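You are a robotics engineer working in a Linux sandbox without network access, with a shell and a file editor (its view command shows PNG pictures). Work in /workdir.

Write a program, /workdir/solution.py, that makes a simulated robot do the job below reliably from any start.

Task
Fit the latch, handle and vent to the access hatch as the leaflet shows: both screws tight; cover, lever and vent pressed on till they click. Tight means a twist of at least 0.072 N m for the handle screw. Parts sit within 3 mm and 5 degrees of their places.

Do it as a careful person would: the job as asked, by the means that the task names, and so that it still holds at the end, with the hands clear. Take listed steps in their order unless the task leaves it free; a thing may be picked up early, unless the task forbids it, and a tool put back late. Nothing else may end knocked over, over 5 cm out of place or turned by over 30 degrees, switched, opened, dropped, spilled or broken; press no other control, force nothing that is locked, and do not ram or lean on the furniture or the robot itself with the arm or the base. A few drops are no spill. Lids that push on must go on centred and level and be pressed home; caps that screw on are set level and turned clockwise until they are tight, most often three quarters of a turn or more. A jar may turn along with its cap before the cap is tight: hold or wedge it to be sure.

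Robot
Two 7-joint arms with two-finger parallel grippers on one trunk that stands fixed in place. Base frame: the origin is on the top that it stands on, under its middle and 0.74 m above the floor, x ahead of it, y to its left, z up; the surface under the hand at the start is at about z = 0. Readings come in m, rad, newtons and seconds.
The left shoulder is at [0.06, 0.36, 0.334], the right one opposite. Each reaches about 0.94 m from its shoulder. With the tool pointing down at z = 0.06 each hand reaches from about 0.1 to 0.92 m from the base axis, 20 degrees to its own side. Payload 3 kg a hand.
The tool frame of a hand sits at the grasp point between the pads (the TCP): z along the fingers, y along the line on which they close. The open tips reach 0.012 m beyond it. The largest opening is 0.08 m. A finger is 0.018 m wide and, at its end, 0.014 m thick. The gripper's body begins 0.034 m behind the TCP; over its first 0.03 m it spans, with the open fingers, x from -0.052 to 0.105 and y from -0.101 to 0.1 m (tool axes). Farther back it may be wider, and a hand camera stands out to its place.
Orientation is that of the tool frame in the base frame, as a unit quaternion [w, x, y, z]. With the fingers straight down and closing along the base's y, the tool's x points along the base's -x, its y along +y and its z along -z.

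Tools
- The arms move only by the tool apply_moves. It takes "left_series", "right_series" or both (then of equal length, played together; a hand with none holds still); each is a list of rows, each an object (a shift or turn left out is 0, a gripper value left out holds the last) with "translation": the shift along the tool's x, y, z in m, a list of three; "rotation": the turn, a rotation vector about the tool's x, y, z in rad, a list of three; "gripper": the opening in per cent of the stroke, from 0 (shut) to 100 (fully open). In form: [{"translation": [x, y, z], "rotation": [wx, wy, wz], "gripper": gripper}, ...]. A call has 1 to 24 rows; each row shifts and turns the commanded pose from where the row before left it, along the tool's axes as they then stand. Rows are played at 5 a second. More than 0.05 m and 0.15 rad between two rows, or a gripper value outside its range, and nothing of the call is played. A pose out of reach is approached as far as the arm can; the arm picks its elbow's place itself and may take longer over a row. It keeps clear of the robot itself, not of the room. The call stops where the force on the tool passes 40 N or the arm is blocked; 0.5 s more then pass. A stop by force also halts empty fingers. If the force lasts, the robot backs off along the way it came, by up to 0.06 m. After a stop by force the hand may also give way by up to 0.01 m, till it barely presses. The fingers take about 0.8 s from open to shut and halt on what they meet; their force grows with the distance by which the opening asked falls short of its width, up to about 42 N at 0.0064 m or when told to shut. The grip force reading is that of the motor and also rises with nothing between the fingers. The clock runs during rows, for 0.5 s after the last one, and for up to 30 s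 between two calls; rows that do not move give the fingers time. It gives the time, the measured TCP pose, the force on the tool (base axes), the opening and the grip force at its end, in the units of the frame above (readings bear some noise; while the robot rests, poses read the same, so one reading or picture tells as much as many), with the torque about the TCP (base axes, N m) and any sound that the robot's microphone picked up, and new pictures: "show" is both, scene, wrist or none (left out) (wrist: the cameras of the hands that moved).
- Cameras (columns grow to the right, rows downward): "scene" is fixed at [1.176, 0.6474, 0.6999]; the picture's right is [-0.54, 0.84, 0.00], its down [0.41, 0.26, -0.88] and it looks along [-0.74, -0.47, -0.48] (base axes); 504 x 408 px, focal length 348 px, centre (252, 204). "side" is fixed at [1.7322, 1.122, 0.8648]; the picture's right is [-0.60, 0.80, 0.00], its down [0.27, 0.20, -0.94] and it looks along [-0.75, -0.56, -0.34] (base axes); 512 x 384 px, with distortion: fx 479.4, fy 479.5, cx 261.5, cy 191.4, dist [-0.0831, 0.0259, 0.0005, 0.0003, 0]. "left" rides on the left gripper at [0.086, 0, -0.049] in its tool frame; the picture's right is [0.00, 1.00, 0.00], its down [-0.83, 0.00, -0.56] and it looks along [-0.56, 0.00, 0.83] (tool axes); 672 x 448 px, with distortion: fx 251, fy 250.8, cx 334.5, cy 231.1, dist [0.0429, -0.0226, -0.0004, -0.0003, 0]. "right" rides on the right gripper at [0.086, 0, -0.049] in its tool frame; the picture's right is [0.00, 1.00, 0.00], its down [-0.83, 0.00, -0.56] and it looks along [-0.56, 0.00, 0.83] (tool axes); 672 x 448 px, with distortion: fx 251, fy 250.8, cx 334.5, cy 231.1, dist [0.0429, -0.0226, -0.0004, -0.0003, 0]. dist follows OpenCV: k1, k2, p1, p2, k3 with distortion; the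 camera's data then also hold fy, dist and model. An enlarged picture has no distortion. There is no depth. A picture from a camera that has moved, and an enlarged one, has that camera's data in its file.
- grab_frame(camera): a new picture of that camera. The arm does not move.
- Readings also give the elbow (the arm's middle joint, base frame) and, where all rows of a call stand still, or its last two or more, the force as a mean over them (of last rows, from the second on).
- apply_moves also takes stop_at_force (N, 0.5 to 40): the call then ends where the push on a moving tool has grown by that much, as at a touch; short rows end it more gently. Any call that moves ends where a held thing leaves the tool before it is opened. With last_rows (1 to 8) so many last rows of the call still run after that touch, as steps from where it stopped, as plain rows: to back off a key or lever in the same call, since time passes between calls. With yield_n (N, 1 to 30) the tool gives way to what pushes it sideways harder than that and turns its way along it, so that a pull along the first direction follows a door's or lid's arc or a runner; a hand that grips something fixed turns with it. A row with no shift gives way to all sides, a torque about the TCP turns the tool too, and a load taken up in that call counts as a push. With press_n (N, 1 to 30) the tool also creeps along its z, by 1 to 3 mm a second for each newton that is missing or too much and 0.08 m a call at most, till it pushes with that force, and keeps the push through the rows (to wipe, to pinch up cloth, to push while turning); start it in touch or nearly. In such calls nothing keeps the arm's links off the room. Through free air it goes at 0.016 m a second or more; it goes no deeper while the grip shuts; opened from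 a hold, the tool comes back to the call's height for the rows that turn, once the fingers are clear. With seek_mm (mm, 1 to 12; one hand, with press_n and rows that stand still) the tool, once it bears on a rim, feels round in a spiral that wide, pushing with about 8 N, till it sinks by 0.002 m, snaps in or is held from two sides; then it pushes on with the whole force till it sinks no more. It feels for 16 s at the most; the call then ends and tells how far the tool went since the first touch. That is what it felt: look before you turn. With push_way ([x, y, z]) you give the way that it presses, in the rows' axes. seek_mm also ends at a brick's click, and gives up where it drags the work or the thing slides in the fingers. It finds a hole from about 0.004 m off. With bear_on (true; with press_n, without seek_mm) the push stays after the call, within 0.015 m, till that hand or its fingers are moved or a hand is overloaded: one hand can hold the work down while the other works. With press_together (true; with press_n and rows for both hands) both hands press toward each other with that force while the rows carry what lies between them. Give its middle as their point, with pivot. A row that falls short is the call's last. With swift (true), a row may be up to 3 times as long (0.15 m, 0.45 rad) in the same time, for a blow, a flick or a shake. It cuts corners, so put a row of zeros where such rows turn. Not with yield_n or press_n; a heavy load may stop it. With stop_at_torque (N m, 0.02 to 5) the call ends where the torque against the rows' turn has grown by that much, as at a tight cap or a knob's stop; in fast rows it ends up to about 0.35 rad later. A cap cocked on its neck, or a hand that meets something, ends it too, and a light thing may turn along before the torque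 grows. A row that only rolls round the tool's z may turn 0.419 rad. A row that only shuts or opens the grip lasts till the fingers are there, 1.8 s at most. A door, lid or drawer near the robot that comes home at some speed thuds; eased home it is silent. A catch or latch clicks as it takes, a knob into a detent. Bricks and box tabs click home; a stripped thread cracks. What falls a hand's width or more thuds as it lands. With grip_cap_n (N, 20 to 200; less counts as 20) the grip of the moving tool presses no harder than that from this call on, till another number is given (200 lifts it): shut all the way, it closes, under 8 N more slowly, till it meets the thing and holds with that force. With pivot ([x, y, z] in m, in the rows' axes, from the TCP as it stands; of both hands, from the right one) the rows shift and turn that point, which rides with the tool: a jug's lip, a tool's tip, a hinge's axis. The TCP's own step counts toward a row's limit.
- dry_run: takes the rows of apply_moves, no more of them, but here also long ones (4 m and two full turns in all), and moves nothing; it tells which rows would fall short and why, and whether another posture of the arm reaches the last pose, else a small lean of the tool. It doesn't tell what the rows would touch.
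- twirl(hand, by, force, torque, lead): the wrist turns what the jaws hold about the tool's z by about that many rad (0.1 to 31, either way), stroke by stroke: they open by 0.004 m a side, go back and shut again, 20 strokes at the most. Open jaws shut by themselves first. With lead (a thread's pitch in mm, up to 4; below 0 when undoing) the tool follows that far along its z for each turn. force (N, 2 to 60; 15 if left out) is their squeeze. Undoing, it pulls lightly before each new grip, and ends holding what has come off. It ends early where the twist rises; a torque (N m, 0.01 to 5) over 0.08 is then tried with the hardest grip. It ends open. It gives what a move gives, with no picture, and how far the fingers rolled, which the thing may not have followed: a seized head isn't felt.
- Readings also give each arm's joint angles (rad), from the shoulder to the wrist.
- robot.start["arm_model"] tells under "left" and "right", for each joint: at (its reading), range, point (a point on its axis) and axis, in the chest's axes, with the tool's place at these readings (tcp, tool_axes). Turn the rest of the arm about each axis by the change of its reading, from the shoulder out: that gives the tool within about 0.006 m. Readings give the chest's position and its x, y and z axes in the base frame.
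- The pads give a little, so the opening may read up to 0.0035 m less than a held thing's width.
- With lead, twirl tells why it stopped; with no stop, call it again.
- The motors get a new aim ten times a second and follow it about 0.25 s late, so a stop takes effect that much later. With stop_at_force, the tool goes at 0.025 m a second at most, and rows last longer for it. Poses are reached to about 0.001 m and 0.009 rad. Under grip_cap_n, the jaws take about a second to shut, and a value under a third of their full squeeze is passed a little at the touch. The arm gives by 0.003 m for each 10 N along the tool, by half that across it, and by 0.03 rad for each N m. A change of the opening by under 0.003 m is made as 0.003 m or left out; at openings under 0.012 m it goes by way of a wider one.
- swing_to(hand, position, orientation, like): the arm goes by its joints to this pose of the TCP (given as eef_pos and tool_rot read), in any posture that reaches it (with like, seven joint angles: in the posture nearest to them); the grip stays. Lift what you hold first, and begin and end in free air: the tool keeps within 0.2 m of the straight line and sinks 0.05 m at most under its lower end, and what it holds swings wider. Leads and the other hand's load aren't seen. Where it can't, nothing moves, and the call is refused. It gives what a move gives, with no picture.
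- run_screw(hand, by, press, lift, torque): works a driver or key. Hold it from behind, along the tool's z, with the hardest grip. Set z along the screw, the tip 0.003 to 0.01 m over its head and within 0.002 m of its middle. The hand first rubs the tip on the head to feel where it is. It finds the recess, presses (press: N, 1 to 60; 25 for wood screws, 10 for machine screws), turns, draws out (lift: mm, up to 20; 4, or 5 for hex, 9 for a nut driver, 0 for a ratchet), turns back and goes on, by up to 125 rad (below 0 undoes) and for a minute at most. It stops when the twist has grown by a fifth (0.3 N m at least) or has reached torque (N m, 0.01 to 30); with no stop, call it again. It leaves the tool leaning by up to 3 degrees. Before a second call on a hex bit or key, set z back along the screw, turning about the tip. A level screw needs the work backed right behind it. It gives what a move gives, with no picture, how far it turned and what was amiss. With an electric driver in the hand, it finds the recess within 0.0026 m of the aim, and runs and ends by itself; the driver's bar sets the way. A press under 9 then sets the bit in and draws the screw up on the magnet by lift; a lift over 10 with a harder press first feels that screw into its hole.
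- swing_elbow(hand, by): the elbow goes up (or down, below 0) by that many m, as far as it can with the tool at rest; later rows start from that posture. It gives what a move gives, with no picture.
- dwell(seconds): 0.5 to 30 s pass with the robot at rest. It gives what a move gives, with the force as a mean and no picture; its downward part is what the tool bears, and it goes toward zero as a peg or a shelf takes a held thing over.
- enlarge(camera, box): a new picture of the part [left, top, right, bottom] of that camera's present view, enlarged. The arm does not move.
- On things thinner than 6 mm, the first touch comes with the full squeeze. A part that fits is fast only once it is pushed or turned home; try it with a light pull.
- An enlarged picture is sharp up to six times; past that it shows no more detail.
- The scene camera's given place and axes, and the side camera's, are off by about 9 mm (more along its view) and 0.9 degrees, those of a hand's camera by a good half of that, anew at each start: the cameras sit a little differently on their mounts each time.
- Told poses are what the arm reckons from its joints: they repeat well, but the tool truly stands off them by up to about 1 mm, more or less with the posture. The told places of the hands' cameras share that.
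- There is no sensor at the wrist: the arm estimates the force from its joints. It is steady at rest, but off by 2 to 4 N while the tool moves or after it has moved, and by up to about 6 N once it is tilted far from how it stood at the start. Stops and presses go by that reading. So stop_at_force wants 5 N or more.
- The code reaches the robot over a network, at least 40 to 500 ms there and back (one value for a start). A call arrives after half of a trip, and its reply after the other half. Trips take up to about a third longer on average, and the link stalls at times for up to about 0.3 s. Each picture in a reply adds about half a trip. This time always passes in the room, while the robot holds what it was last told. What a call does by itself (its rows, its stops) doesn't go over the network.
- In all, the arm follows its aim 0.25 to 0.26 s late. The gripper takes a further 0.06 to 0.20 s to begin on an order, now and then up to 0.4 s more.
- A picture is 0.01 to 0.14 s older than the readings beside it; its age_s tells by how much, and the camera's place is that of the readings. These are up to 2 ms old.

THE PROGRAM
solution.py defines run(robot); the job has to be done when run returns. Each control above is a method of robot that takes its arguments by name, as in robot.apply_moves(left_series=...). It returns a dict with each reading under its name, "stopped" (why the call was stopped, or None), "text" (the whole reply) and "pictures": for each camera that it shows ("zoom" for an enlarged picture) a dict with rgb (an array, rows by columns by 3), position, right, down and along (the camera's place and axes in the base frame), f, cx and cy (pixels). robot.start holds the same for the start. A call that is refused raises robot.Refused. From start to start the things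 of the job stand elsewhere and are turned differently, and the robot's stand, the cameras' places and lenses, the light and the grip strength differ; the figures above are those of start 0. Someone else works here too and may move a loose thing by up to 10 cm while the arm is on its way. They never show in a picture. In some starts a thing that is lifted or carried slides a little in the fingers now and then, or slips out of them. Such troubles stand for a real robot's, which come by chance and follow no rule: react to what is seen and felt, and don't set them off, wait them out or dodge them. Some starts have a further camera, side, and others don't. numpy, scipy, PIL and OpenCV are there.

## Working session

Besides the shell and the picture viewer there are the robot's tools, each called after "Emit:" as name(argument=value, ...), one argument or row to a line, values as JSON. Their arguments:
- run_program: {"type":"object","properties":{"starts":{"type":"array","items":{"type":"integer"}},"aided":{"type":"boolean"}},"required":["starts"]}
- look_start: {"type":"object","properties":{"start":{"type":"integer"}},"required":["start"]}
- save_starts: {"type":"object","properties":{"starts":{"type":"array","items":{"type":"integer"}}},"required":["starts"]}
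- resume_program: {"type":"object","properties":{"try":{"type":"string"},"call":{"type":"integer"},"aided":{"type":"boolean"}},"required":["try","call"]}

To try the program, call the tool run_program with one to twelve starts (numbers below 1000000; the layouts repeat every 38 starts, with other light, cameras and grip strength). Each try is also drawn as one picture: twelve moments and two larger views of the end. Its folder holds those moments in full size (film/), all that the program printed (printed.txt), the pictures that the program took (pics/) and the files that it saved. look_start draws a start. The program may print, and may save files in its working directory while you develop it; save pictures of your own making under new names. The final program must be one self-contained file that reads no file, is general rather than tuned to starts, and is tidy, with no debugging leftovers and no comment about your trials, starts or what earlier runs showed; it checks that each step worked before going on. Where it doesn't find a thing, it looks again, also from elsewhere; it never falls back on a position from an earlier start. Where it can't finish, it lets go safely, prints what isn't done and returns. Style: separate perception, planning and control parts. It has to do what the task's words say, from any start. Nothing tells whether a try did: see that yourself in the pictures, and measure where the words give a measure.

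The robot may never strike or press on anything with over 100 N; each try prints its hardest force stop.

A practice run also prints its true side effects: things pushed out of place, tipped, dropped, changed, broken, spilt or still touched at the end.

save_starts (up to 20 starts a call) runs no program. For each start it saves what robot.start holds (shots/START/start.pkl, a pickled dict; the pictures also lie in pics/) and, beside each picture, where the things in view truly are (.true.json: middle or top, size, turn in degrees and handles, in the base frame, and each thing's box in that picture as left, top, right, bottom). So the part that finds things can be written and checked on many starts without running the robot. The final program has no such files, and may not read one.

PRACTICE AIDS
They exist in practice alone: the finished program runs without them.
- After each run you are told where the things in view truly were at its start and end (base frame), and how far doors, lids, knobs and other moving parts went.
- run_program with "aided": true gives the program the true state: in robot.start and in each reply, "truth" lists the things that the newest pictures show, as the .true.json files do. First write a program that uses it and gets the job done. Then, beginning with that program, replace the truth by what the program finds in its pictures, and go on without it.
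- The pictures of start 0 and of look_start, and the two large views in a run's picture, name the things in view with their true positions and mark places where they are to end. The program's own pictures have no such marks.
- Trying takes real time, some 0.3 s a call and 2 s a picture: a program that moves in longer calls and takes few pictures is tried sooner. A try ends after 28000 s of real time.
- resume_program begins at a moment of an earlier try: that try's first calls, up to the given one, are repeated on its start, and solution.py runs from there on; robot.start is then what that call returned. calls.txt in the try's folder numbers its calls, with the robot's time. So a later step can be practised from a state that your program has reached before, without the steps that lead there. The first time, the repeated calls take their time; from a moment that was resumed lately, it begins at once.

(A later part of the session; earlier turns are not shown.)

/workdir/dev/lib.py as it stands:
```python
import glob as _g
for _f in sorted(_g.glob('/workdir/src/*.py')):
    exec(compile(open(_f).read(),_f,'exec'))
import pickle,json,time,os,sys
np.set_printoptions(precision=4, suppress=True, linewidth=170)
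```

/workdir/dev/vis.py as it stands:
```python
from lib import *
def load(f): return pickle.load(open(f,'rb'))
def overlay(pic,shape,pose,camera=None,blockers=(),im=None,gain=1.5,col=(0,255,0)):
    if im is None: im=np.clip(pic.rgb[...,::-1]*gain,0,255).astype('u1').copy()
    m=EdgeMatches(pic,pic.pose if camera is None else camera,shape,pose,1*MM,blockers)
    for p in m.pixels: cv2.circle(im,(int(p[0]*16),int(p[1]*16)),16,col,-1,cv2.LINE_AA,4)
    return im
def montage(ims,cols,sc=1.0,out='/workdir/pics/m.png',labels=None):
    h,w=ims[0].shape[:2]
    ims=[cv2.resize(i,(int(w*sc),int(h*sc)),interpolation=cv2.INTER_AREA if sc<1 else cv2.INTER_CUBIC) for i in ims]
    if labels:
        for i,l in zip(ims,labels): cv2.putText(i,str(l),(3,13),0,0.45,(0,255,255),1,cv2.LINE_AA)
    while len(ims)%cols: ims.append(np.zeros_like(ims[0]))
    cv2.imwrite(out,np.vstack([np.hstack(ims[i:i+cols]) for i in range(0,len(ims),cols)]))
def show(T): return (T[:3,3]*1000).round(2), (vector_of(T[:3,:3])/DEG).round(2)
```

```bash
cd /workdir; cat src/f_moves.py src/c_perception.py
```

```text
# ======================================================================================
# Planning: getting a part from where it lies to its seat
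# ======================================================================================

# How far above its place a part may be let go where the fingertips would touch first.
RAISES = (0, 1 * MM, 2.5 * MM)


def nudges(kind):
    """The nudges that the part will follow, the smallest first."""
    most = {SCREW: 45, LEVER: 15}.get(kind, 0 if kind.is_round else 30)
    shifts = [0] if kind is SPINDLE else [0, -12 * MM, 12 * MM, -24 * MM, 24 * MM]
    pairs = itertools.product(np.arange(-most, most + 1, 15) * DEG, shifts)
    return sorted(pairs, key=lambda nudge: abs(nudge[0]) + 25 * abs(nudge[1]))


def sources(hand, part, without=()):
    """The accesses to a loose part that leave room for the hand, the plainest first."""
    for nudge in nudges(part.kind):
        for play in (8 * MM,) if any(nudge) else (8 * MM, 4 * MM):
            access = Access(hand, part.kind, part.pose, play, [part, *without], nudge=nudge)
            if access.usable.any():
                yield access


def release_pose(world, part):
    return world.hatch.pose @ moved(part.seat.home, part.seat.short)


def seated_like(world, part, pose):
    """The pose of the part at its seat that is most like the given one."""
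    return min((world.hatch.pose @ part.seat.home @ copy for copy in part.kind.symmetries),
               key=lambda home: difference(home, pose)[1])


def has_shifted(kind, before, after, tolerance):
    return np.linalg.norm(apply(before, kind.corners) - apply(after, kind.corners), axis=1).max() > tolerance


def anchor_of(world, part):
    """The thing that shows best where the part's seat is."""
    kind = {SCREW: PLATE, COVER: PLATE, LEVER: COVER}.get(part.kind)
    return next((other for other in world.parts if other.kind is kind), world.hatch)


def shows_enough(hand, kind, grasps):
    """With which grasps the hand's camera can tell where a part is. A screw must point past its own head."""
    if kind is not SCREW:
        return True
    cosines = unit(grasps.poses[:, :3] @ hand.told_mount[:, 3])[:, 2]
    return (cosines < math.cos(13 * DEG)) & (cosines > math.cos(65 * DEG)) & (grasps.widths < 15 * MM)


def seat_accesses(hand, part, without=(), grasps=None, raised=0.0):
    """The accesses to a part's seat, with their costs. The lever can also wait there, turned the wrong way."""
    grasps, world = grasps or grasps_of(part.kind), hand.world
    pose, way = moved(release_pose(world, part), EZ * raised), world.hatch.pose[:3, :3] @ part.seat.way
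    return [(5 * bool(yaw), Access(hand, part.kind, pose @ turn(EZ, yaw * DEG), 5 * MM, [part, *without], way, grasps,
                                   shows_enough(hand, part.kind, grasps)))
            for yaw in ((0, 90, 180, 270) if part.kind is LEVER else (0,))]


def plan_delivery(hand, part):
    """The reach by which the part that the hand holds gets to its seat."""
    for raised in RAISES:
        transfer = best_transfer(Choice(seat_accesses(hand, part, (), Grasps.in_use(hand), raised)))
        if transfer:
            return transfer[1]
    return None


def plan_leaving(hand, part, pose, way=-0.03 * EZ):
    """The cost and the reach by which the part that the hand holds gets to a pose."""
    for raised in RAISES:
        transfer = best_transfer(Access(hand, part.kind, moved(pose, EZ * raised), 5 * MM, [part], way, Grasps.in_use(hand)))
        if transfer:
            return transfer[0] + 400 * raised, transfer[1]
    return None


def stopovers(world, part):
    """Poses in which the part can wait on the hatch's top, clear of its holes and of what is on it."""
    kind, others = part.kind, Solids(world.solids([part, world.hatch]))
    own = Solids(kind.shape.solids)
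    spots = ((-40, -42), (45, 50), (-62, -48), (65, 52)) if kind.radius < 0.05 else ((-25, -45), (30, 45), (0, 0))
    for (x, y), up, step in itertools.product(spots, kind.ups, range(1 if kind in (VENT, CASSETTE) else 12)):
        yaw = 150 * DEG * step
        pose = world.hatch.pose @ kind.lying(up, x * MM, y * MM, yaw, HATCH_TOP + 0.5 * MM)
        corners = apply(inverse(world.hatch.pose) @ pose, kind.corners)[:, :2]
        if np.all(np.abs(corners) < (0.135, 0.105)) and others.gaps(own, [pose]).min() > 8 * MM:
            yield pose


def parking_places(world, part, keep_out):
    """Poses on the bench, with room around them and away from the solids that are to be kept clear."""
    kind = part.kind
    grid = apply(world.bench, [(x, y, 0) for x in np.arange(-0.08, 0.55, 0.015) for y in np.arange(-0.06, 0.25, 0.015)])
    low = Solids(world.solids([part]) + keep_out).distances(grid + 10 * MM * EZ).min(1) - kind.radius
    high = Solids(world.solids([part]) + keep_out).distances(grid + 70 * MM * EZ).min(1) - kind.radius
    room = np.min([low, 0.6 * high, 0.02 - 1.5 * (world.overhang(grid) + kind.radius)], 0)
    up = max(kind.ups, key=lambda up: up @ (part.pose[2, :3] if part.pose is not None else EZ))
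    for rank in range(5):
        best = np.argmax(room)
        if room[best] > 3 * MM:
            for step in range(1 if kind in (VENT, CASSETTE) else 8):
                yield rank, kind.lying(up, *grid[best, :2], yaw_of(world.bench) + 135 * DEG * step, 0.5 * MM)
        room[np.linalg.norm(grid - grid[best], axis=1) < 0.04] = -1


def rank_stopovers(hand, part, seat):
    """The stopovers with the cost of getting on from there.

    Those from which the part can go straight to its seat come first, then those that lie most like them.
    """
    onward = [Access(hand, part.kind, pose, 8 * MM, [part], wanted=seat.usable) for pose in stopovers(hand.world, part)]
    good = []
    for access in sorted(onward, key=lambda access: np.min(seat.grasps.costs + access.priors + seat.priors))[:16]:
        transfer = best_transfer(access, seat, patience=8)
        good += [(transfer[0], access.pose)] if transfer else []
    ups = [pose[2, :3] for _, pose in good] or [EZ]
    rest = [(20 + 10 * min(angle_between(access.pose[2, :3], up) for up in ups), access.pose) for access in onward]
    return sorted(good + rest, key=lambda place: round(place[0], 1))


def plan_putting(hand, part, places, source=None):
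    """The reaches at the source (if the part is not held yet) and at the best of the places (cost, pose)."""
    best, found = (np.inf,), 0
    for cost, pose in places:
        if cost + 1 > best[0] or found >= 4:
            break
        if source is None:
            transfer = plan_leaving(hand, part, pose)
        else:
            transfer = best_transfer(source, Access(hand, part.kind, pose, 5 * MM, [part], wanted=source.usable),
                                     patience=8)
        if transfer:
            best, found = min(best, (cost + transfer[0], *transfer[1:]), key=lambda option: option[0]), found + 1
    return best[1:]


def plan_fetch(hand, part, places, seat=None):
    """The reach by which to take a part so that it can go to its seat, or else to one of places()."""
    for source in itertools.islice(sources(hand, part), 6):
        direct = seat and best_transfer(source, seat)
        if direct:
            return direct[1]
        reaches = best_transfer(source) and plan_putting(hand, part, places(), source)
        if reaches:
            return reaches[0]
    return None


def some_reaches(accesses, count=40):
    """Reaches with the hand turned in many different ways."""
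    found = []
    for access in itertools.islice(accesses, 8):
        costs = access.costs + access.grasps.costs[access.grasp]
        while costs.min() < np.inf and len(found) < count:
            row = np.argmin(costs)
            found += filter(None, [access.reach(row)])
            costs[np.einsum("nij,ij->n", access.tools[:, :3, :3], access.tools[row, :3, :3]) > 2.97] = np.inf
    return found


def swept_by(reach, kind):
    """The solids of hand and part along a reach."""
    hand = hand_shape(reach.opening)
    return ([solid for pose in (reach.tool, *reach.out) for solid in hand.placed(pose)]
            + [solid for pose in (reach.tool, *reach.over) for solid in kind.shape.placed(pose @ reach.held)])


def blockers_of(solids, things):
    """The things that are in the way of the solids."""
    return [thing for thing in things
            if Solids(solids).gaps(Solids(thing.kind.shape.solids), [thing.pose]).min() < 2.5 * MM]


# ======================================================================================
# Planning: moving the hatch
# ======================================================================================

def hatch_solids(world):
    """The hatch with all that is in or on it, in its own frame."""
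    riders = [solid for part in world.riders() for solid in part.kind.shape.placed(inverse(world.hatch.pose) @ part.pose)]
    return HATCH.shape.solids + riders


def leaves_seats_free(world, hatches):
    """For which of the hatch's poses the hand has room at all the seats that are still empty."""
    room, free = Solids(SURROUNDINGS.placed(world.bench) + world.solids([world.hatch, *world.parts])), True
    for part in (part for part in world.parts if not part.fitted and part.kind in (LATCH, COVER, VENT)):
        if part.kind is LATCH:
            tools = [frame((-0.062, 0.17, 0.035), downward(yaw)) for yaw in (90 * DEG, -90 * DEG)]
        else:
            tools = [frame((*part.seat.home[:2, 3], 0.065), downward(yaw * DEG)) for yaw in (0, 90, 180, 270)]
        gaps = [room.gaps(hand_solids(30 if part.kind is LATCH else 70), hatches @ tool, 0.02, 0.0).min(1) for tool in tools]
        free &= np.sum(np.array(gaps) > 8 * MM, 0) >= (2 if part.kind is COVER else 1)
    return free


def hatch_path(start, goal):
    distance, angle = difference(start, goal)
    count = max(2, math.ceil(distance / 0.02 + angle / (10 * DEG)))
    return np.array([blend(start, goal, share) for share in np.linspace(0, 1, count + 1)])


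def plan_drag(hand, path, without=()):
    """How the hand can drag the hatch furthest along the path: its poses, the wall's width and the posture."""
    world, best = hand.world, None
    for (point, yaw, width), flip in itertools.product(HATCH_WALLS, (0, math.pi)):
        space = Space(world, hand.arm, width + 8 * MM, None, [world.hatch, *world.riders(), *without])
        grasp = frame(point, downward(yaw + flip))
        tools = path @ grasp
        lift = EZ * 45 * MM
        riders = hatch_solids(world)[len(HATCH.shape.solids):]
        if riders and Solids(riders).gaps(space.hand, [grasp]).min() < 3 * MM:
            continue
        free = np.minimum(space.hand_gaps(tools), space.hand_gaps([moved(tool, lift) for tool in tools])) > 5 * MM
        count = len(tools) if free.all() else int(np.argmin(free))
        while count > 1:
            posture, cost = space.best_posture(hand.joints, moved(tools[0], lift), *tools[:count],
                                               moved(tools[count - 1], lift))
            if posture is not None:
                best = min(best or (np.inf,), (cost - 10 * count, tools[:count], width, posture), key=lambda o: o[0])
                break
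            count -= 1 + count // 5
    return best and best[1:]


def plan_hatch_move(hand, wishes=()):
    """A path for the hatch to where its seats are free and it keeps out of one of the wishes (lists of solids).

    Also gives the loose parts that have to go first, and the solids that they have to stay away from.
    """
    world, start = hand.world, hand.world.hatch.pose
    own, movable = Solids(hatch_solids(world)), [world.hatch, *world.parts]
    fixed = Solids(SURROUNDINGS.placed(world.bench)[1:] + world.solids(movable))
    steps = np.arange(-9, 10) * 15 * MM
    moves = np.array(list(itertools.product(steps, steps, np.arange(-11, 12) * 15 * DEG)))
    goals = np.array([flat(*(start[:3, 3] + (x, y, 0)), yaw_of(start) + yaw) for x, y, yaw in moves])
    costs = np.hypot(moves[:, 0], moves[:, 1]) + 0.1 * np.abs(moves[:, 2])
    corners = apply(inverse(world.bench), np.einsum("nij,cj->nci", goals[:, :3, :3], HATCH.corners[:8]) + goals[:, None, :3, 3])
    keep = np.nonzero(np.all(corners[..., :2] < world.BENCH_TOP[1], (1, 2)) & (costs > 0))[0]
    keep = keep[fixed.gaps(Solids(HATCH.shape.solids[:1]), goals[keep], 0.01).min(1) > 4 * MM]
    keep = keep[leaves_seats_free(world, goals[keep])]
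    if wishes:
        keep = keep[np.any([Solids(wish).gaps(own, goals[keep], 0.01, 0.0).min(1) > 8 * MM for wish in wishes], 0)]
    loose, options = [part for part in world.loose() if part not in world.riders()], []
    for index in keep[np.argsort(costs[keep])][:300]:
        path = hatch_path(start, goals[index])
        gaps = fixed.gaps(own, path, 0.01).min(1)
        if gaps.min() > min(gaps[0] - 1 * MM, 3 * MM):
            in_the_way = []
            for part in loose:
                gaps = Solids(part.kind.shape.placed(part.pose)).gaps(own, path, 0.01).min(1)
                in_the_way += [part] * bool(gaps.min() < min(gaps[0] - 1 * MM, 6 * MM))
            options.append((costs[index] + 0.07 * len(in_the_way), path, in_the_way))
    for _, path, in_the_way in sorted(options, key=lambda option: option[0])[:40]:
        done = 1
        while done < len(path) and (drag := plan_drag(hand, path[done - 1:], in_the_way)):
            done += len(drag[0]) - 1
        if done == len(path):
            yield path, in_the_way, [solid for pose in path for solid in HATCH.shape.placed(pose)[:1]]


# ======================================================================================
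# Perception: pictures and model matching
# ======================================================================================

class Picture:
    """A picture without distortion. Its true place is the told one times the mount's error."""

    def __init__(self, data, mount=None):
        self.rgb = np.ascontiguousarray(data["rgb"])
        self.focal, self.centre = data["f"], np.array([data["cx"], data["cy"]])
        if "dist" in data:
            matrix = np.array([[data["f"], 0, data["cx"]], [0, data["fy"], data["cy"]], [0, 0, 1]])
            plain = np.array([[data["f"], 0, data["cx"]], [0, data["f"], data["cy"]], [0, 0, 1]])
            self.rgb = cv2.undistort(self.rgb, matrix, np.array(data["dist"], float), None, plain)
        self.centre = self.centre - 0.5
        axes = Rotation.from_matrix(np.column_stack([data["right"], data["down"], data["along"]])).as_matrix()
        self.told = frame(data["position"], axes)
        self.mount = np.eye(4) if mount is None else mount
        self.size = np.array(self.rgb.shape[1::-1])
        self.in_the_way = []
        self.tones = cv2.GaussianBlur(tones_of(self.rgb), (0, 0), 0.7)

    @property
    def pose(self):
        return self.told @ self.mount

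    def edges(self):
        return edge_pixels(self)

    def project(self, points, pose=None):
        local = apply(inverse(self.pose if pose is None else pose), points)
        depth = np.maximum(local[..., 2], 1e-3)
        return self.centre + self.focal * local[..., :2] / depth[..., None], depth

    def shows(self, pixels, margin=3):
        return np.all((pixels > margin) & (pixels < self.size - 1 - margin), -1)

    def ray(self, pixels):
        pixels = np.asarray(pixels, float)
        local = np.concatenate([(pixels - self.centre) / self.focal, np.ones(pixels.shape[:-1] + (1,))], -1)
        return unit(local) @ self.pose[:3, :3].T


def tones_of(rgb):
    """Brightness and two hues on a logarithmic scale, so that steps do not depend on the light."""
    log = np.log(rgb.astype(np.float32) + 12)
    mixing = np.array([[0.3, 0.5, 0.2], [1, 0, -1], [-0.5, 1, -0.5]], np.float32)
    return log @ mixing.T


def sample(image, pixels):
    """The image's values at an array of pixels (..., 2)."""
    shape = pixels.shape[:-1]
    points = pixels.reshape(-1, 2).astype(np.float32)
    width = 1024
    padded = np.zeros((-(-max(len(points), 1) // width) * width, 2), np.float32)
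    padded[:len(points)] = points
    values = cv2.remap(image, padded.reshape(-1, width, 2), None, cv2.INTER_LINEAR, borderMode=cv2.BORDER_REPLICATE)
    return values.reshape((-1,) + image.shape[2:])[:len(points)].reshape(shape + image.shape[2:])


def hidden(points, eye, solids, grow=0.0):
    """Which points are hidden from the eye. Unless it is grown, a solid does not hide what lies in it."""
    blocked = np.zeros(len(points), bool)
    if not len(points):
        return blocked
    middle = points.mean(0)
    spread = np.linalg.norm(points - middle, axis=1).max()
    sight = eye - middle
    for is_round, pose, half in solids:
        offset = pose[:3, 3] - middle
        nearest = np.clip(offset @ sight / (sight @ sight), 0, 1) * sight
        if np.linalg.norm(offset - nearest) > spread + np.linalg.norm(half) + grow:
            continue
        start = (points - pose[:3, 3]) @ pose[:3, :3]
        way = (eye - points) @ pose[:3, :3]
        way[np.abs(way) < 1e-9] = 1e-9
        size = half + grow
        ends = np.sort([(-size - start) / way, (size - start) / way], 0)
        enter, leave = ends[0].max(1), ends[1].min(1)
        if is_round:
            a, b = np.sum(way[:, :2] ** 2, 1), np.sum(start[:, :2] * way[:, :2], 1)
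            root = np.sqrt(np.maximum(b * b - a * (np.sum(start[:, :2] ** 2, 1) - size[0] ** 2), 0))
            enter, leave = np.maximum(enter, (-b - root) / a), np.minimum(leave, (-b + root) / a)
        crossing = (enter < leave) & (leave > 0) & (enter < 1)
        blocked |= crossing if grow else crossing & ~is_inside(is_round, half + 0.3 * MM, start)
    return blocked


def visible_edges(shape, eye):
    """The edge points seen from an eye in the shape's frame: points, tangents, darker sides, weights."""
    points, tangents, first, second, darker, radius = shape.columns()
    sight = unit(eye - points)
    facing_first, facing_second = np.sum(sight * first, 1), np.sum(sight * second, 1)
    outline = facing_first * facing_second < 0
    across = unit(np.cross(tangents, sight))
    across *= np.sign(np.sum(across * (first + second), 1))[:, None]
    points = points + radius[:, None] * np.where(outline[:, None], across, unit(first + second))
    crease = np.select([radius < 1.1 * MM, radius < 2.2 * MM], [1.0, 0.3], 0.0)
    weights = np.where(outline, 1.0, crease * (facing_first > 0.12) * (facing_second > 0))
    weights = weights * np.linalg.norm(np.cross(tangents, sight), axis=1)
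    keep = weights > 0.05
    keep[keep] = ~hidden(points[keep], eye, shape.solids)
    return points[keep], tangents[keep], darker[keep], weights[keep]


class EdgeMatches:
    """For each edge point of a shape that a picture shows, the picture's edges near it."""

    FAINT = 0.022

    def __init__(self, picture, camera, shape, pose, reach, blockers):
        eye = camera[:3, 3]
        points, tangents, darker, weights = visible_edges(shape, apply(inverse(pose), eye))
        points, tangents, darker = apply(pose, points), tangents @ pose[:3, :3].T, darker @ pose[:3, :3].T
        pixels, depth = picture.project(points, camera)
        keep = picture.shows(pixels)
        keep[keep] = ~hidden(points[keep], eye, blockers, -0.5 * MM)
        keep[keep] = ~hidden(points[keep], eye, picture.in_the_way, 0.8 * MM)
        self.share = weights[keep].sum() / max(weights.sum(), 1e-9)
        self.points, self.weights, self.pixels = points[keep], weights[keep], pixels[keep]
        self.scale = picture.focal / (np.median(depth[keep]) if keep.any() else 1.0)
        along = unit(picture.project(self.points + tangents[keep] * 1e-4, camera)[0] - self.pixels)
        self.normals = along[:, ::-1] * (-1, 1)
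        toward_dark = picture.project(self.points + darker[keep] * 1e-4, camera)[0] - self.pixels
        polarity = np.sign(np.sum(toward_dark * self.normals, 1)) * np.any(darker[keep] != 0, 1)
        axial = -np.sum(self.normals * (self.pixels - picture.centre), 1) / picture.focal
        self.slopes = np.column_stack([self.normals, axial]) @ camera[:3, :3].T * (picture.focal / depth[keep])[:, None]
        self.find_edges(picture, along, polarity, max(reach * self.scale, 3.0),
                        np.clip(shape.spacing * self.scale / 4, 0.7, 3.0))

    def find_edges(self, picture, along, polarity, reach, width):
        steps = np.arange(-math.ceil(reach) - 2, math.ceil(reach) + 3, dtype=float)
        lines = self.pixels[:, None] + steps[:, None] * self.normals[:, None]
        profile = sum(sample(picture.tones, lines + side * width * along[:, None]) for side in (-1, 0, 1)) / 3
        slope = (profile[:, 2:] - profile[:, :-2]) / 2
        strength = np.linalg.norm(slope, axis=2)
        strength[slope[:, :, 0] * polarity[:, None] > 0] = 0
        before, peak, after = strength[:, :-2], strength[:, 1:-1], strength[:, 2:]
        is_peak = (peak > before) & (peak >= after) & picture.shows(lines[:, 2:-2], 1)
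        self.offsets = steps[2:-2] + np.where(is_peak, (before - after) / np.minimum(
            2 * (before + after - 2 * peak), -1e-9), 0)
        self.strength = np.where(is_peak, peak, 0)
        self.belief = self.strength ** 2 / (self.strength ** 2 + self.FAINT ** 2)

    def pull(self, expected, blur):
        """Where each point's edge most likely lies, and how sure that is."""
        near = self.belief * np.exp(-0.5 * ((self.offsets - expected[:, None]) / blur) ** 2)
        votes = near * np.sqrt(self.strength) + 1e-12
        best = near.max(1)
        return np.sum(votes * self.offsets, 1) / votes.sum(1), best / (best + 0.15)

    def support(self, blur):
        """The weighted count of the points that have an edge at their place, and of all points."""
        best = np.max(self.belief * np.exp(-0.5 * (self.offsets / blur) ** 2), 1)
        return float(best @ self.weights), float(self.weights.sum())


def twist_slopes(matches, pivot):
    """How the matches' pixels move with a shift and a turn about the pivot, in the pivot's axes."""
    axes = pivot[:3, :3]
    return np.hstack([matches.slopes @ axes, np.cross(matches.points - pivot[:3, 3], matches.slopes) @ axes])


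def twisted(pivot, twist):
    """The motion that a twist about the pivot stands for."""
    return pivot @ frame(twist[:3], rotation_of(twist[3:])) @ inverse(pivot)


def spread(x, y, z, roll, pitch, yaw):
    """How far a pose may be off: three shifts in millimetres and three turns in degrees."""
    return np.maximum([x * MM, y * MM, z * MM, roll * DEG, pitch * DEG, yaw * DEG], 1e-6)


class Fit:
    """Refines a shape's pose on pictures, and with mount_spread also the error of the camera's mount.

    The pose moves about the pivot, as far as its spread allows. Each place from which the
    pictures were taken may be off by what the arm's readings are.
    """

    ARM_ERROR = spread(0.4, 0.4, 0.4, 0.05, 0.05, 0.05)
    FINEST = 0.15 * MM

    def __init__(self, pictures, shape, pose, pose_spread, reach, blockers=(), pivot=None, mount_spread=None, start=0):
        self.pictures, self.shape, self.blockers, self.first_pose = pictures, shape, blockers, pose
        self.pivot = frame(apply(pose, shape.corners().mean(0))) if pivot is None else pivot
        places = [tuple(np.round(p.told[:3, 3] / (3 * MM))) for p in pictures]
        self.stations = [sorted(set(places)).index(place) for place in places]
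        count = len(set(places))
        spreads = [pose_spread, np.full(6, 1e-6) if mount_spread is None else mount_spread]
        self.stiffness = np.concatenate(spreads + [self.ARM_ERROR if count > 1 else np.full(6, 1e-6)] * count) ** -2.0
        self.state = np.zeros(len(self.stiffness))
        self.state[:6] = start
        self.information = np.diag(self.stiffness)
        while reach > 0.5 * MM:
            self.improve(reach, reach / 2.5)
            reach /= 2.5
        self.improve(0.5 * MM, 0.4 * MM)
        final = self.matches(1 * MM)
        counts = np.array([m.support(max(1.0, 0.35 * MM * m.scale)) for m in final])
        self.score = counts[:, 0].sum() / max(counts[:, 1].sum(), 8)
        self.share = max(m.share for m in final)
        self.merit = self.score * min(1.0, 0.4 + self.share)

    @property
    def pose(self):
        return twisted(self.pivot, self.state[:6]) @ self.first_pose

    @property
    def mount_change(self):
        return twisted(np.eye(4), self.state[6:12])

    def camera(self, index):
        own = self.state[12 + 6 * self.stations[index]:][:6]
        return self.pictures[index].pose @ self.mount_change @ twisted(np.eye(4), own)

    def matches(self, reach):
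        return [EdgeMatches(p, self.camera(i), self.shape, self.pose, reach, self.blockers)
                for i, p in enumerate(self.pictures)]

    def improve(self, reach, next_reach):
        matches = self.matches(reach)
        slopes = []
        for i, m in enumerate(matches):
            rows = np.zeros((len(m.points), len(self.state)))
            rows[:, :6] = twist_slopes(m, moved(self.pivot, self.pivot[:3, :3] @ self.state[:3]))
            rows[:, 6:12] = rows[:, 12 + 6 * self.stations[i]:][:, :6] = -twist_slopes(m, self.camera(i))
            slopes.append(rows)
        step = np.zeros(len(self.state))
        for blur in np.geomspace(reach / 2, max(next_reach / 2.5, self.FINEST), 5):
            self.information, pull = np.diag(self.stiffness), -self.stiffness * self.state
            for m, rows in zip(matches, slopes):
                width = max(blur * m.scale, 1.0)
                target, sure = m.pull(rows @ step, width)
                weights = sure * m.weights * min(1.0, 120 / max(m.weights.sum(), 1)) / (0.6 * width) ** 2
                self.information += rows.T @ (rows * weights[:, None])
                pull += rows.T @ (weights * target)
            step = np.linalg.solve(self.information, pull)
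        self.state += step
```

```bash
cd /workdir; cat src/c_search.py; cat dev/rig.py dev/exp.py dev/h.py; ls dev; ls; ls runs | tail
```

```text
# ======================================================================================
# Perception: searching the bench
# ======================================================================================

def edge_pixels(picture):
    """The pixels on edges, with a second pixel further along the edge, and how plain each edge is."""
    across, down = (cv2.Sobel(picture.tones, cv2.CV_32F, *order, scale=1 / 8) for order in ((1, 0), (0, 1)))
    xx, yy, xy = np.sum(across * across, 2), np.sum(down * down, 2), np.sum(across * down, 2)
    strength = np.sqrt((xx + yy) / 2 + np.hypot((xx - yy) / 2, xy))
    rows, columns = np.nonzero(strength > 0.014)
    angles = np.arctan2(2 * xy[rows, columns], (xx - yy)[rows, columns]) / 2
    pixels, normals = np.column_stack([columns, rows]), np.column_stack([np.cos(angles), np.sin(angles)])
    peak = strength[rows, columns]
    keep = (peak >= sample(strength, pixels + normals)) & (peak > sample(strength, pixels - normals))
    keep &= picture.shows(pixels)
    return pixels[keep], (pixels + normals[:, ::-1] * (-1, 1))[keep], (peak ** 2 / (peak ** 2 + 0.045 ** 2))[keep]


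def unexplained_edges(picture, known):
    """The picture's edge pixels without those that belong to the known shapes at their poses."""
    pixels, further, belief = picture.edges
    drawn = np.zeros((*picture.size[::-1], 2), np.float32)
    for shape, pose in known:
        points, tangents, _, _ = visible_edges(shape, apply(inverse(pose), place_of(picture.pose)))
        (starts, depth), (ends, _) = (picture.project(apply(pose, points + side * shape.spacing * tangents))
                                      for side in (-0.6, 0.6))
        for i in np.nonzero(picture.shows(starts, -20))[0]:
            cv2.line(drawn, starts[i].round().astype(int), ends[i].round().astype(int),
                     unit(ends[i] - starts[i]).tolist(), max(3, round(2.5 * MM * picture.focal / depth[i])))
    keep = np.abs(np.sum(drawn[pixels[:, 1], pixels[:, 0]] * (further - pixels), 1)) < 0.95
    return pixels[keep], further[keep], belief[keep]


def outline_of(solid):
    shape = Shape()
    shape.solids = [solid]
    return shape.corners()


class EdgeMap:
    """The edges of several pictures laid onto level planes over a patch, sorted by their direction.

    Edges at a plane's height fall together in all pictures. The patch is given in the origin's axes.
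    """

    DIRECTIONS = 8
    LAYER = 4 * MM

    def __init__(self, pictures, origin, patch, cell, known=()):
        self.pictures, self.origin, self.cell = pictures, origin, cell
        self.known = [solid for shape, pose in known for solid in shape.placed(pose)]
        self.edges = [unexplained_edges(picture, known) for picture in pictures]
        self.low = np.array(patch[0], float)
        self.size = np.ceil((patch[1] - self.low) / cell).astype(int) + 1
        self.grid = np.stack(np.meshgrid(*(np.arange(n) for n in self.size)), -1) * cell + self.low
        self.layers = {}

    def cells(self, picture, directions, height):
        """Where rays from the camera meet the plane."""
        eye = apply(inverse(self.origin), place_of(picture.pose))
        ways = directions @ self.origin[:3, :3]
        return (eye[:2] + ways[:, :2] * (height - eye[2]) / np.minimum(ways[:, 2:], -0.05) - self.low) / self.cell

    def seen(self, picture, height):
        """Which cells of the plane a picture shows."""
        def paint(directions, value):
            hull = cv2.convexHull(self.cells(picture, directions, height).astype(np.float32))
            cv2.fillConvexPoly(mask, np.round(hull * 8).astype(np.int32), value, shift=3)

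        mask = np.zeros(self.size[::-1], np.uint8)
        paint(picture.ray(np.array([(0, 0), (1, 0), (1, 1), (0, 1)]) * (picture.size - 9) + 4), 1)
        for solid in [*self.known, *picture.in_the_way]:
            corners = outline_of(solid)
            if corners[:, 2].max() > height + 1 * MM:
                corners[:, 2] = np.maximum(corners[:, 2], height)
                paint(unit(corners - place_of(picture.pose)), 0)
        return cv2.erode(mask, np.ones((3, 3), np.uint8))

    def layer(self, index):
        if index not in self.layers:
            height = index * self.LAYER
            total = np.zeros((*self.size[::-1], self.DIRECTIONS), np.float32)
            count = np.zeros(self.size[::-1], np.float32)
            for picture, (pixels, further, belief) in zip(self.pictures, self.edges):
                mask = self.seen(picture, height)
                x, y, w, h = cv2.boundingRect(mask)
                if w * h:
                    at, to = (self.cells(picture, picture.ray(p), height) - (x, y) for p in (pixels, further))
                    keep = np.all((at > 0) & (at < (w - 1, h - 1)), 1)
                    angles = np.arctan2(*(to - at)[keep].T[::-1]) * self.DIRECTIONS / math.pi
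                    columns, rows = np.round(at[keep]).astype(int).T
                    found = np.zeros((h, w, self.DIRECTIONS), np.float32)
                    for near in (np.floor(angles), np.floor(angles) + 1):
                        np.maximum.at(found, (rows, columns, near.astype(int) % self.DIRECTIONS),
                                      (belief[keep] * np.minimum(2 - 2 * np.abs(angles - near), 1)).astype(np.float32))
                    found = 0.3 * found + 0.7 * cv2.dilate(found, np.ones((3, 3), np.uint8))
                    total[y:y + h, x:x + w] += found * mask[y:y + h, x:x + w, None]
                    count += mask
            mean = total / (count[..., None] + 0.4)
            clutter = cv2.blur(mean.mean(2), (9, 9))
            self.layers[index] = np.ascontiguousarray((mean - clutter[..., None]).transpose(2, 0, 1))
        return self.layers[index]

    def scores(self, points, tangents, weights):
        """How well edge points match the map, for each cell that their origin may lie over."""
        scores = np.zeros(self.size[::-1], np.float32)
        directions = np.round(np.arctan2(tangents[:, 1], tangents[:, 0]) * self.DIRECTIONS / math.pi).astype(int)
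        steps = np.round(points / (self.cell, self.cell, self.LAYER)).astype(int)
        w, h = self.size
        for (x, y, z), direction, weight in zip(steps, directions % self.DIRECTIONS, weights / weights.sum()):
            into = scores[max(-y, 0):h - max(y, 0), max(-x, 0):w - max(x, 0)]
            cv2.scaleAdd(self.layer(z)[direction, max(y, 0):h + min(y, 0), max(x, 0):w + min(x, 0)], weight, into, into)
        return scores

    def search(self, shape, pose, yaws, allowed, count=1, most=48):
        """The best places of a shape that lies like the pose over the origin, turned by any of the yaws."""
        points, tangents, _, weights = visible_edges(shape, apply(inverse(pose), (0.01, 0.02, 3)))
        chosen = np.unique(np.linspace(0, len(points) - 1, most).round().astype(int))
        points, tangents, weights = apply(pose, points[chosen]), tangents[chosen] @ pose[:3, :3].T, weights[chosen]
        best, best_yaw = np.full(self.size[::-1], -1, np.float32), np.zeros(self.size[::-1], np.float32)
        for yaw in yaws:
            rotation = rotations(EZ, yaw)
            scores = self.scores(points @ rotation.T, tangents @ rotation.T, weights)
            best_yaw[scores > best] = yaw
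            np.maximum(best, scores, out=best)
        return self.peaks(best, best_yaw, pose, allowed, count)

    def peaks(self, best, best_yaw, pose, allowed, count):
        best, found = np.where(allowed, best, np.float32(-1)), []
        for _ in range(count):
            _, score, _, cell = cv2.minMaxLoc(best)
            x, y = self.low + np.array(cell) * self.cell
            found.append((score, self.origin @ flat(x, y, 0, best_yaw[cell[::-1]]) @ pose))
            cv2.circle(best, cell, round(14 * MM / self.cell), -1, -1)
        return found

    def spots(self, height):
        """How much each cell of a plane stands out from its surroundings, in all pictures that show it."""
        total, count = np.zeros((2, *self.size[::-1]), np.float32)
        width = 2 * round(13 * MM / self.cell) + 1
        for picture in self.pictures:
            mask = self.seen(picture, height)
            x, y, w, h = cv2.boundingRect(mask)
            if w * h:
                points = np.dstack([self.grid[y:y + h, x:x + w], np.full((h, w), height)])
                tones = sample(picture.tones, picture.project(apply(self.origin, points))[0])
                levels = np.clip((tones - (2, -1, -1)) * (70, 110, 110), 0, 255)
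                step = (levels - cv2.medianBlur(levels.astype(np.uint8), width)) / (70, 110, 110)
                contrast = np.clip(-step[..., 1] / 0.3, 0, 0.75) + np.clip(np.abs(step[..., 0]) / 0.9, 0, 0.6)
                total[y:y + h, x:x + w] += np.minimum(contrast, 1) * mask[y:y + h, x:x + w]
                count += mask
        return total / (count + 0.3)

    def search_screws(self, level, allowed, count):
        """The best places of spots that look like a screw lying at that level."""
        spots = cv2.GaussianBlur(self.spots(level + 3 * MM), (0, 0), 0.6 * MM / self.cell)
        lying = SCREW.lying(SCREW.ups[0], 0, 0, 0, level)
        axis = unit(lying[:3, 2] * (1, 1, 0))
        basis = np.array([axis, np.cross(EZ, axis)]) * MM

        def mean_at(rotation, places):
            steps = np.round(np.array(places) @ basis @ rotation.T / self.cell).astype(int) + margin
            return sum(padded[y:y + self.size[1], x:x + self.size[0]] for x, y, _ in steps) / len(places)

        margin = round(22 * MM / self.cell)
        padded = np.pad(spots, margin)
        best, best_yaw = np.full((2, *self.size[::-1]), -1, np.float32)
        for yaw in np.arange(36) * 10 * DEG:
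            rotation = rotations(EZ, yaw)
            inner = [mean_at(rotation, [(x + dx, 0) for dx in (-2.5, 0, 2.5)]) for x in (-8.5, 0, 8)]
            head = mean_at(rotation, [(10.5, -3.2), (10.5, 3.2)]) - mean_at(rotation, [(-10.5, -3.6), (-10.5, 3.6)])
            ends = [mean_at(rotation, [(side * x, y) for x in (17, 19) for y in (-1, 1)]) for side in (-1, 1)]
            sides = [mean_at(rotation, [(x, side * 7.5) for x in (-11, -6, -1, 4)]) for side in (-1, 1)]
            scores = (0.5 * np.min(inner, 0) + 0.5 * np.mean(inner, 0) + 0.2 * head
                      - 0.7 * np.max(ends, 0) - 0.35 * sum(sides))
            best_yaw[scores > best] = yaw
            np.maximum(best, scores, out=best)
        return self.peaks(best, best_yaw, lying, allowed, count)


def yellow_places(picture):
    """Where the yellow blobs of a picture would be if they were the driver's grip, with their sizes."""
    tones, eye = picture.tones, place_of(picture.pose)
    yellow = ((tones[..., 1] - np.median(tones[..., 1]) > 0.75) & (tones[..., 2] > 0.3)).astype(np.uint8)
    _, _, boxes, centres = cv2.connectedComponentsWithStats(cv2.morphologyEx(yellow, cv2.MORPH_CLOSE, np.ones((5, 5))))
    for area, ray in zip(boxes[1:, cv2.CC_STAT_AREA], picture.ray(centres[1:])):
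        distance = (0.17 - eye[2]) / min(ray[2], -0.2)
        size = area * (distance / picture.focal) ** 2 * (ray @ picture.pose[:3, 2]) ** 3
        if area > 40 and 600 * MM ** 2 < size < 8000 * MM ** 2:
            yield area, eye + ray * distance


def find_bench(picture, near):
    """The score and the pose of the holders, with the driver near a place."""
    edges = EdgeMap([picture], shift(near[0], near[1]), np.array([[-0.5, -0.5], [0.5, 0.5]]), 4 * MM)
    return edges.search(LANDMARKS, np.eye(4), np.arange(180) * 2 * DEG, np.linalg.norm(edges.grid, axis=-1) < 0.07,
                        most=150)[0]


def refine_bench(pictures, bench, known):
    edges = EdgeMap(pictures, bench, np.array([[-0.12, -0.1], [0.16, 0.28]]), 2 * MM, known)
    _, pose = edges.search(HOLDERS, np.eye(4), np.arange(-6, 6, 0.7) * DEG, np.linalg.norm(edges.grid, axis=-1) < 0.05,
                           most=200)[0]
    return Fit(pictures, HOLDERS, pose, spread(3, 3, 0, 0, 0, 1), 3 * MM, edges.known)


MOUNT_SPREAD = spread(4, 4, 9, 0.5, 0.5, 0.5)


def find_hatch(pictures, bench, patch, known):
    """The best fit of the hatch, for a camera whose mount may still be off."""
    edges = EdgeMap(pictures, bench, patch, 4 * MM, known)
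    _, pose = edges.search(HATCH.shape, np.eye(4), np.arange(180) * 2 * DEG, True, most=120)[0]
    return max((Fit(pictures, HATCH.shape, pose @ turn(EZ, half), spread(8, 8, 0, 0, 0, 3), reach, edges.known,
                    mount_spread=MOUNT_SPREAD) for half in (0, math.pi) for reach in (16 * MM, 30 * MM)),
               key=lambda fit: fit.score)


def calibrate(far, near, mount, hatch, blockers):
    """Sets the mount that the pictures share so that all of them agree on the hatch. Gives the last fit."""
    best, random = (None, None), np.random.default_rng(1)
    for attempt in range(8):
        mount[:] = mount if attempt == 0 else twisted(np.eye(4), random.normal(0, MOUNT_SPREAD * (attempt > 1)))
        pose = hatch
        for pictures, reach in ((far, 25), (far, 10), (far + near, 6), (far + near, 2)):
            fit = Fit(pictures, HATCH.shape, pose, spread(5, 5, 0, 0, 0, 2), reach * MM, blockers,
                      mount_spread=MOUNT_SPREAD)
            mount[:], pose = mount @ fit.mount_change, fit.pose
        if best[0] is None or fit.score > best[0].score:
            best = fit, mount.copy()
        if fit.score > 0.82:
            break
    mount[:] = best[1]
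    return best[0]


def best_fit(pictures, shape, poses, pose_spread, reach, blockers, restarts=0, pivot=None):
    """The best fit from any of the poses, tried again from near the best one so many times."""
    def fit_from(pose, start=0):
        points = apply(pose, shape.corners())
        showing = [picture for picture in pictures if picture.shows(picture.project(points)[0]).mean() > 0.25]
        return Fit(showing or pictures, shape, pose, pose_spread, reach, blockers, pivot, start=start)

    best, random = max(map(fit_from, poses), key=lambda fit: fit.merit), np.random.default_rng(1)
    for attempt in range(restarts):
        start = best.state[:6] + random.normal(0, 0.6 * pose_spread) * (attempt > 0)
        best = max(best, fit_from(best.first_pose, start), key=lambda fit: fit.merit)
    return best


def attitudes(kind, thorough):
    """The ways a part may lie: its upward side, how high it is propped up, and whether it rests flat."""
    if kind is LEVER:
        rolled = [rotations(EX, roll * DEG) @ rotations(EY, pitch * DEG) @ EZ
                  for pitch in (0, -13, 13) for roll in (0, 65, 90, 115, 180, -65, -90, -115)]
        return ([(up, 0, False) for up in rolled] + [(up, 12 * MM, False) for up in rolled[:8]]
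                + [(up, sunk * MM, False) for up in rolled[::8] for sunk in (-14, -28)])
    found = [(up, 0, True) for up in kind.ups[:None if thorough else 1]]
    if thorough and kind is not SCREW:
        arounds = [0] if kind.is_round else np.arange(0, 360 / kind.turns, 45) * DEG
        found += [(bearing(around, slant * DEG), 0, False) for around in arounds for slant in (15, 30, 50, 75, 130, 155)]
    return found


def search_part(kind, pictures, bench, patch, known, levels, thorough):
    """Fits of the part at the likeliest places in a patch of the bench, the best first.

    Each level is a height and a test of the places at which a part can lie at that height.
    """
    cell = 1 * MM if kind is SCREW else np.clip(kind.radius / 18, 1.5 * MM, 3 * MM)
    edges, found = EdgeMap(pictures, bench, patch, cell, known), []
    places = apply(bench, np.dstack([edges.grid, np.zeros(edges.size[::-1])]))
    for height, can_lie in levels:
        allowed = can_lie(places)
        if kind is SCREW:
            found += [(score, pose, True) for score, pose in edges.search_screws(height, allowed, 4)]
            continue
        for up, raised, is_flat in attitudes(kind, thorough):
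            period = 2 * math.pi / (kind.turns if abs(up[2]) == 1 else 1)
            yaws = [0] if kind.is_round and abs(up[2]) == 1 else np.arange(0, period, 1.6 * cell / kind.radius)
            found += [(score, pose, is_flat) for score, pose in edges.search(
                kind.shape, kind.lying(up, 0, 0, 0, height + raised), yaws, allowed, 2 if is_flat else 1)]
    fits = []
    for score, pose, is_flat in sorted(found, key=lambda item: -item[0])[:12]:
        if score > (0.35 if kind is SCREW else 0.2):
            fit = best_fit(pictures, kind.shape, [pose], LYING_SPREAD if is_flat else PROPPED_SPREAD,
                           (3 if is_flat else 8) * MM, edges.known)
            fit.is_flat, fit.merit = is_flat, fit.merit + (score - 0.6 if kind is SCREW else 0.03 * is_flat)
            fits.append(fit)
    return sorted(fits, key=lambda fit: -fit.merit)


LYING_SPREAD = spread(2, 2, 0.2, 0.3, 0.3, 4)
PROPPED_SPREAD = spread(5, 5, 5, 14, 14, 7)
STANDING_SPREAD = spread(2, 2, 0.5, 4, 4, 8)
GLANCE_SPREAD = spread(1, 1, 0.7, 0, 0, 3)
SEATED_SPREAD = spread(1.5, 1.5, 3, 2, 2, 2)
NUDGED_SPREAD = spread(2, 2, 1, 5, 3, 8)
SLID_SPREAD = spread(5, 0.5, 5, 3, 12, 3)
HELD_SPREAD = collections.defaultdict(lambda: spread(1, 0.3, 0.7, 0.5, 1, 1), {
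    SCREW: spread(1.5, 0.4, 0.2, 4, 10, 4), LEVER: spread(1, 0.4, 1, 2, 2, 2), SPINDLE: spread(1, 0.3, 0.7, 1, 2, 2)})


def resting_like(world, kind, pose):
    """The poses near the given one in which a part rests flat on the bench or on the hatch."""
    middle, up = apply(pose, kind.middle), pose[2, :3]
    spin = turn(EZ, math.atan2(up[1], up[0]) if kind.is_round and abs(up[2]) < 0.7 else 0)
    pose = pose @ spin
    up = max(kind.ups[:1] if kind is SCREW else kind.ups, key=lambda up: up @ pose[2, :3])
    plain = kind.lying(up, *middle[:2], 0, HATCH_TOP if apply(pose, kind.corners)[:, 2].min() > 0.04 else 0)
    yaw = yaw_of(pose @ inverse(plain))
    turns = (0, 15, -15, 180) if kind is SCREW else (0,)
    return [frame(middle) @ turn(EZ, yaw + angle * DEG) @ frame(-middle) @ plain for angle in turns]
# dev harness around the real job: logging, overlays, checkpoints
import lib
from h import *
STATE=dict(k=0,robot=None)
def f1(v): return '['+' '.join('%.1f'%x for x in v)+']'
def dshow(T): a,b=show(T); return f1(a)+f1(b)
import builtins
def both(*a,**k):
    with open('log.txt','a') as o: builtins.print(*a,file=o)
    if a[0].startswith(('Trouble','GAVE','END','Not done','Done')): builtins.print(*(str(x)[:110].replace('Trouble while trying to ','T ') for x in a))
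import h
lib.print=h.print=print=both
def log(*a): print('  #%d t%.0f'%(STATE['robot'].n,STATE['robot'].last['t']),*a)
_bf=lib.best_fit
def bf(pictures,shape,poses,sp,reach,blockers,restarts=0,pivot=None):
    f=_bf(pictures,shape,poses,sp,reach,blockers,restarts,pivot); fr=sys._getframe(1); who=fr.f_code.co_name
    if who=='match': who=fr.f_back.f_code.co_name
    if who!='search_part':
        name=[k.name for k in vars(lib).values() if isinstance(k,Kind) and k.shape is shape]; name=name[0] if name else 'x'; STATE['k']+=1
        mid=apply(poses[0],shape.corners().mean(0)); P=frame(mid,pivot[:3,:3] if who=='measure_load' else None)
        log(f"{STATE['k']} {who} {name} s{f.score:.2f} sh{f.share:.2f} d",dshow(inverse(P)@f.pose@inverse(poses[0])@P))
        os.makedirs('my',exist_ok=True); ps=f.pictures[-2:]
        cv2.imwrite(f"my/{STATE['k']:03d}_{who}_{name}.jpg",np.hstack([overlay(p,shape,f.pose,f.camera(f.pictures.index(p)),blockers,gain=1.3) for p in ps]))
    return f
lib.best_fit=bf
def wrap_method(cls,name,before=None,after=None):
    f=getattr(cls,name)
    def g(self,*a,**k):
        if before: before(self,*a,**k)
        r=f(self,*a,**k)
        if after: after(self,r,*a,**k)
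        return r
    setattr(cls,name,g)
lean=lambda T:np.arccos(min(1,-T[2,2]))/DEG
wrap_method(Handling,'take',lambda s,t,r:log('TAKE',t.name,'lean %.0f'%lean(r.tool),'open %.0f'%(r.opening/MM),'nudged'*r.is_nudged,'tcp',f1(place_of(inverse(r.held))/MM)),lambda s,_,t,r:log('gap %.1f'%(s.hand.opening/MM)))
wrap_method(Handling,'let_go',lambda s,*a:log('LETGO',s.held.name,'lean %.0f'%lean(s.hand.pose),'F',f1(s.hand.force),'at',dshow(inverse(s.world.hatch.pose)@s.hand.pose@s.hand.load[1])))
wrap_method(Handling,'drag_hatch',lambda s,g:log('DRAG',dshow(inverse(s.world.bench)@s.world.hatch.pose),'->',dshow(inverse(s.world.bench)@g)))
wrap_method(Handling,'make_way',lambda s,p,at_seat:log('MAKEWAY',p.name,at_seat))
wrap_method(Handling,'park',lambda s,p,k:log('PARK',p.name))
wrap_method(Sight,'survey',None,lambda s,_:log('SURVEY',s.hand.side,'mount',dshow(s.hand.mount),'missing',[p.name for p in s.world.parts if p.pose is None]))
def rd(s,r,reply):
    if STATE['robot'] is None: return
    e=' | '.join(l for l in extra(reply).split(' | ') if l and not l.startswith(('stopped','the call','Enlarged','stops so far'))) if 'text' in reply else ''
    if reply.get('stopped') or e and reply is not s.robot.start: log('REPLY',(reply.get('stopped') or '').replace('stopped in ','').replace('the force on the tool changed by as much','touch')[:60],e[:330],'z %.1f'%(s.pose[2,3]/MM),'F',f1(s.force))
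wrap_method(Hand,'read',None,rd)
def go(robot,ck=None,upto=None,patch=None):
    robot=Proxy(robot); t0=time.time()
    if ck: job,first,STATE['k']=restore(ck,robot)
    else: job,first=Job(robot),0
    STATE['robot']=robot
    if patch: patch(job)
    for i,(name,step) in list(enumerate(job.steps()))[first:upto]:
        print('STEP',i,name,'real %.0f'%(time.time()-t0))
        if not job.insist(name,step): print('GAVE UP',name); break
        checkpoint(str(i+1),robot,(job,i+1,STATE['k']))
    print('END real %.0f'%(time.time()-t0),'calls',robot.n,'t',robot.last['t'])
    return job
from rig import *
def run(robot): go(robot)
# dev harness: counting proxy, checkpoints, truth conversion
from vis import *
class Proxy:
    def __init__(s,robot,n0=0,verbose=False):
        s._r=robot; s.start=robot.start; s.Refused=robot.Refused; s.n=n0; s.truth={}; s.verbose=verbose; s.last=robot.start; s.note(robot.start)
    def note(s,r):
        for t in r.get('truth') or []:
            k=t['name']
            if k=='handle screw': continue
            s.truth[k]=t
        sc=[t for t in r.get('truth') or [] if t['name']=='handle screw']
        if sc: s.truth['screws']=sc
    def __getattr__(s,name):
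        if name.startswith('_'): raise AttributeError(name)
        f=getattr(s._r,name)
        def call(**k):
            try: r=f(**k)
            except s.Refused as e:
                h=k.get('hand','left'); print('REFUSED',name,{a:np.round(b,3).tolist() if not isinstance(b,str) and a[-6:]!='series' else '' for a,b in k.items()},'from',s.last.get(h+'_joint angles'),s.last.get(h+'_eef_pos'),e); raise
            s.n+=1; s.note(r)
            with open('log.pkl','ab') as o: pickle.dump((s.n,name,k,{a:b for a,b in r.items() if a!='pictures'}),o)
            if 't' in r: s.last=r
            if s.verbose and name not in('enlarge',): print('   #',s.n,name,r.get('t'),r.get('stopped') or '',extra(r))
            return r
        return call
import re
def extra(r):
    L=[l for l in r['text'].split('\n') if not re.match(r'(t:|left_|right_|left joints|right joints|chest|head|truth|stopped)',l.strip()) and l.strip()]
    return ' | '.join(L)[:400]
NAMES=dict(hatch='access hatch',latch='tubular latch',spindle='square spindle',cassette='spring cassette',plate='inner rose plate',cover='rose cover',lever='lever handle',vent='round vent',driver='electric cross screwdriver')
def tpose(n,t):
    c=t['centre']; y=t['yaw']*DEG
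    if n=='hatch': return flat(c[0],c[1],0,y+np.pi)@shift(y=.0045)
    if n=='latch': return flat(c[0],c[1],0,y+np.pi)@shift(y=-.026)
    if n=='spindle': return flat(*c,y)
    if n=='lever': return flat(c[0],c[1],c[2]-.022,y+np.pi/2)@shift(x=-.051)
    if n=='driver': return flat(c[0],c[1],.006,y+np.pi)
    return flat(c[0],c[1],0,y)
def tline(t): return f"{t['name']}: {[round(x*1000) for x in t['centre']]} yaw {t['yaw']} tilt {t['tilt']} z {t['foot_top_z']}" if 'centre' in t and 'yaw' in t else str(t)[:200]
def keep(tag,pic):
    os.makedirs('my',exist_ok=True); pickle.dump(pic,open(f'my/{tag}.pkl','wb'))
    cv2.imwrite(f'my/{tag}.png',np.clip(pic.rgb[...,::-1]*1.4,0,255).astype('u1'))
def checkpoint(tag,robot,state):
    os.makedirs('my',exist_ok=True)
    class P(pickle.Pickler):
        def persistent_id(s,o):
            if o is robot: return 'robot'
            if isinstance(o,Kind): return 'K'+o.name
            if isinstance(o,Seat): return 'S%d'%[x is o for x in SEATS].index(True)
    P(open(f'my/ck_{tag}.pkl','wb')).dump((robot.n,robot.truth,state)); print(' ck',tag,'call',robot.n)
def restore(path,robot):
    import lib
    class U(pickle.Unpickler):
        def persistent_load(s,p): return robot if p=='robot' else SEATS[int(p[1:])] if p[0]=='S' else getattr(lib,p[1:].upper())
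    n,tr,state=U(open(path,'rb')).load(); robot.n=n; robot.truth.update(tr); return state
import json,glob
def zooms(d,m=None):
    out=[]
    for f in sorted(glob.glob(d+'/pics/*_zoom.json')):
        p=Picture(dict(json.load(open(f)),rgb=cv2.imread(f[:-4]+'png')[...,::-1]),m); p.name=os.path.basename(f)[:3]; out.append(p)
    return out
def job_at(d,k):
    class R: start=load('/workdir/shots/%d/start.pkl'%(int(d.split('start')[1])%38)); Refused=Exception
    return restore(d+f'/my/ck_{k}.pkl',Proxy(R))[0]
__pycache__
base.py
collect.py
data.py
dims.py
ed.py
exp.py
exp_a.py
h.py
lay.py
lg.py
lib.py
mm.py
o1
o2
rect.py
rig.py
t1.py
t10.py
t11.py
t12.py
t13.py
t14.py
t15.py
t16.py
t17.py
t18.py
t19.py
t2.py
t20.py
t21.py
t22.py
t23.py
t24.py
t25.py
t26.py
t27.py
t28.py
t29.py
t3.py
t30.py
t4.py
t5.py
t6.py
t7.py
t8.py
t9.py
vis.py
x.py
dev
mont.py
pics
runs
shots
solution.py
src
start0
stub.py
summ.py
summ.txt
023_start72
023_start73
023_start74
023_start75
024_start12
025_start12
026_start1
026_start12
026_start29
026_start9
```

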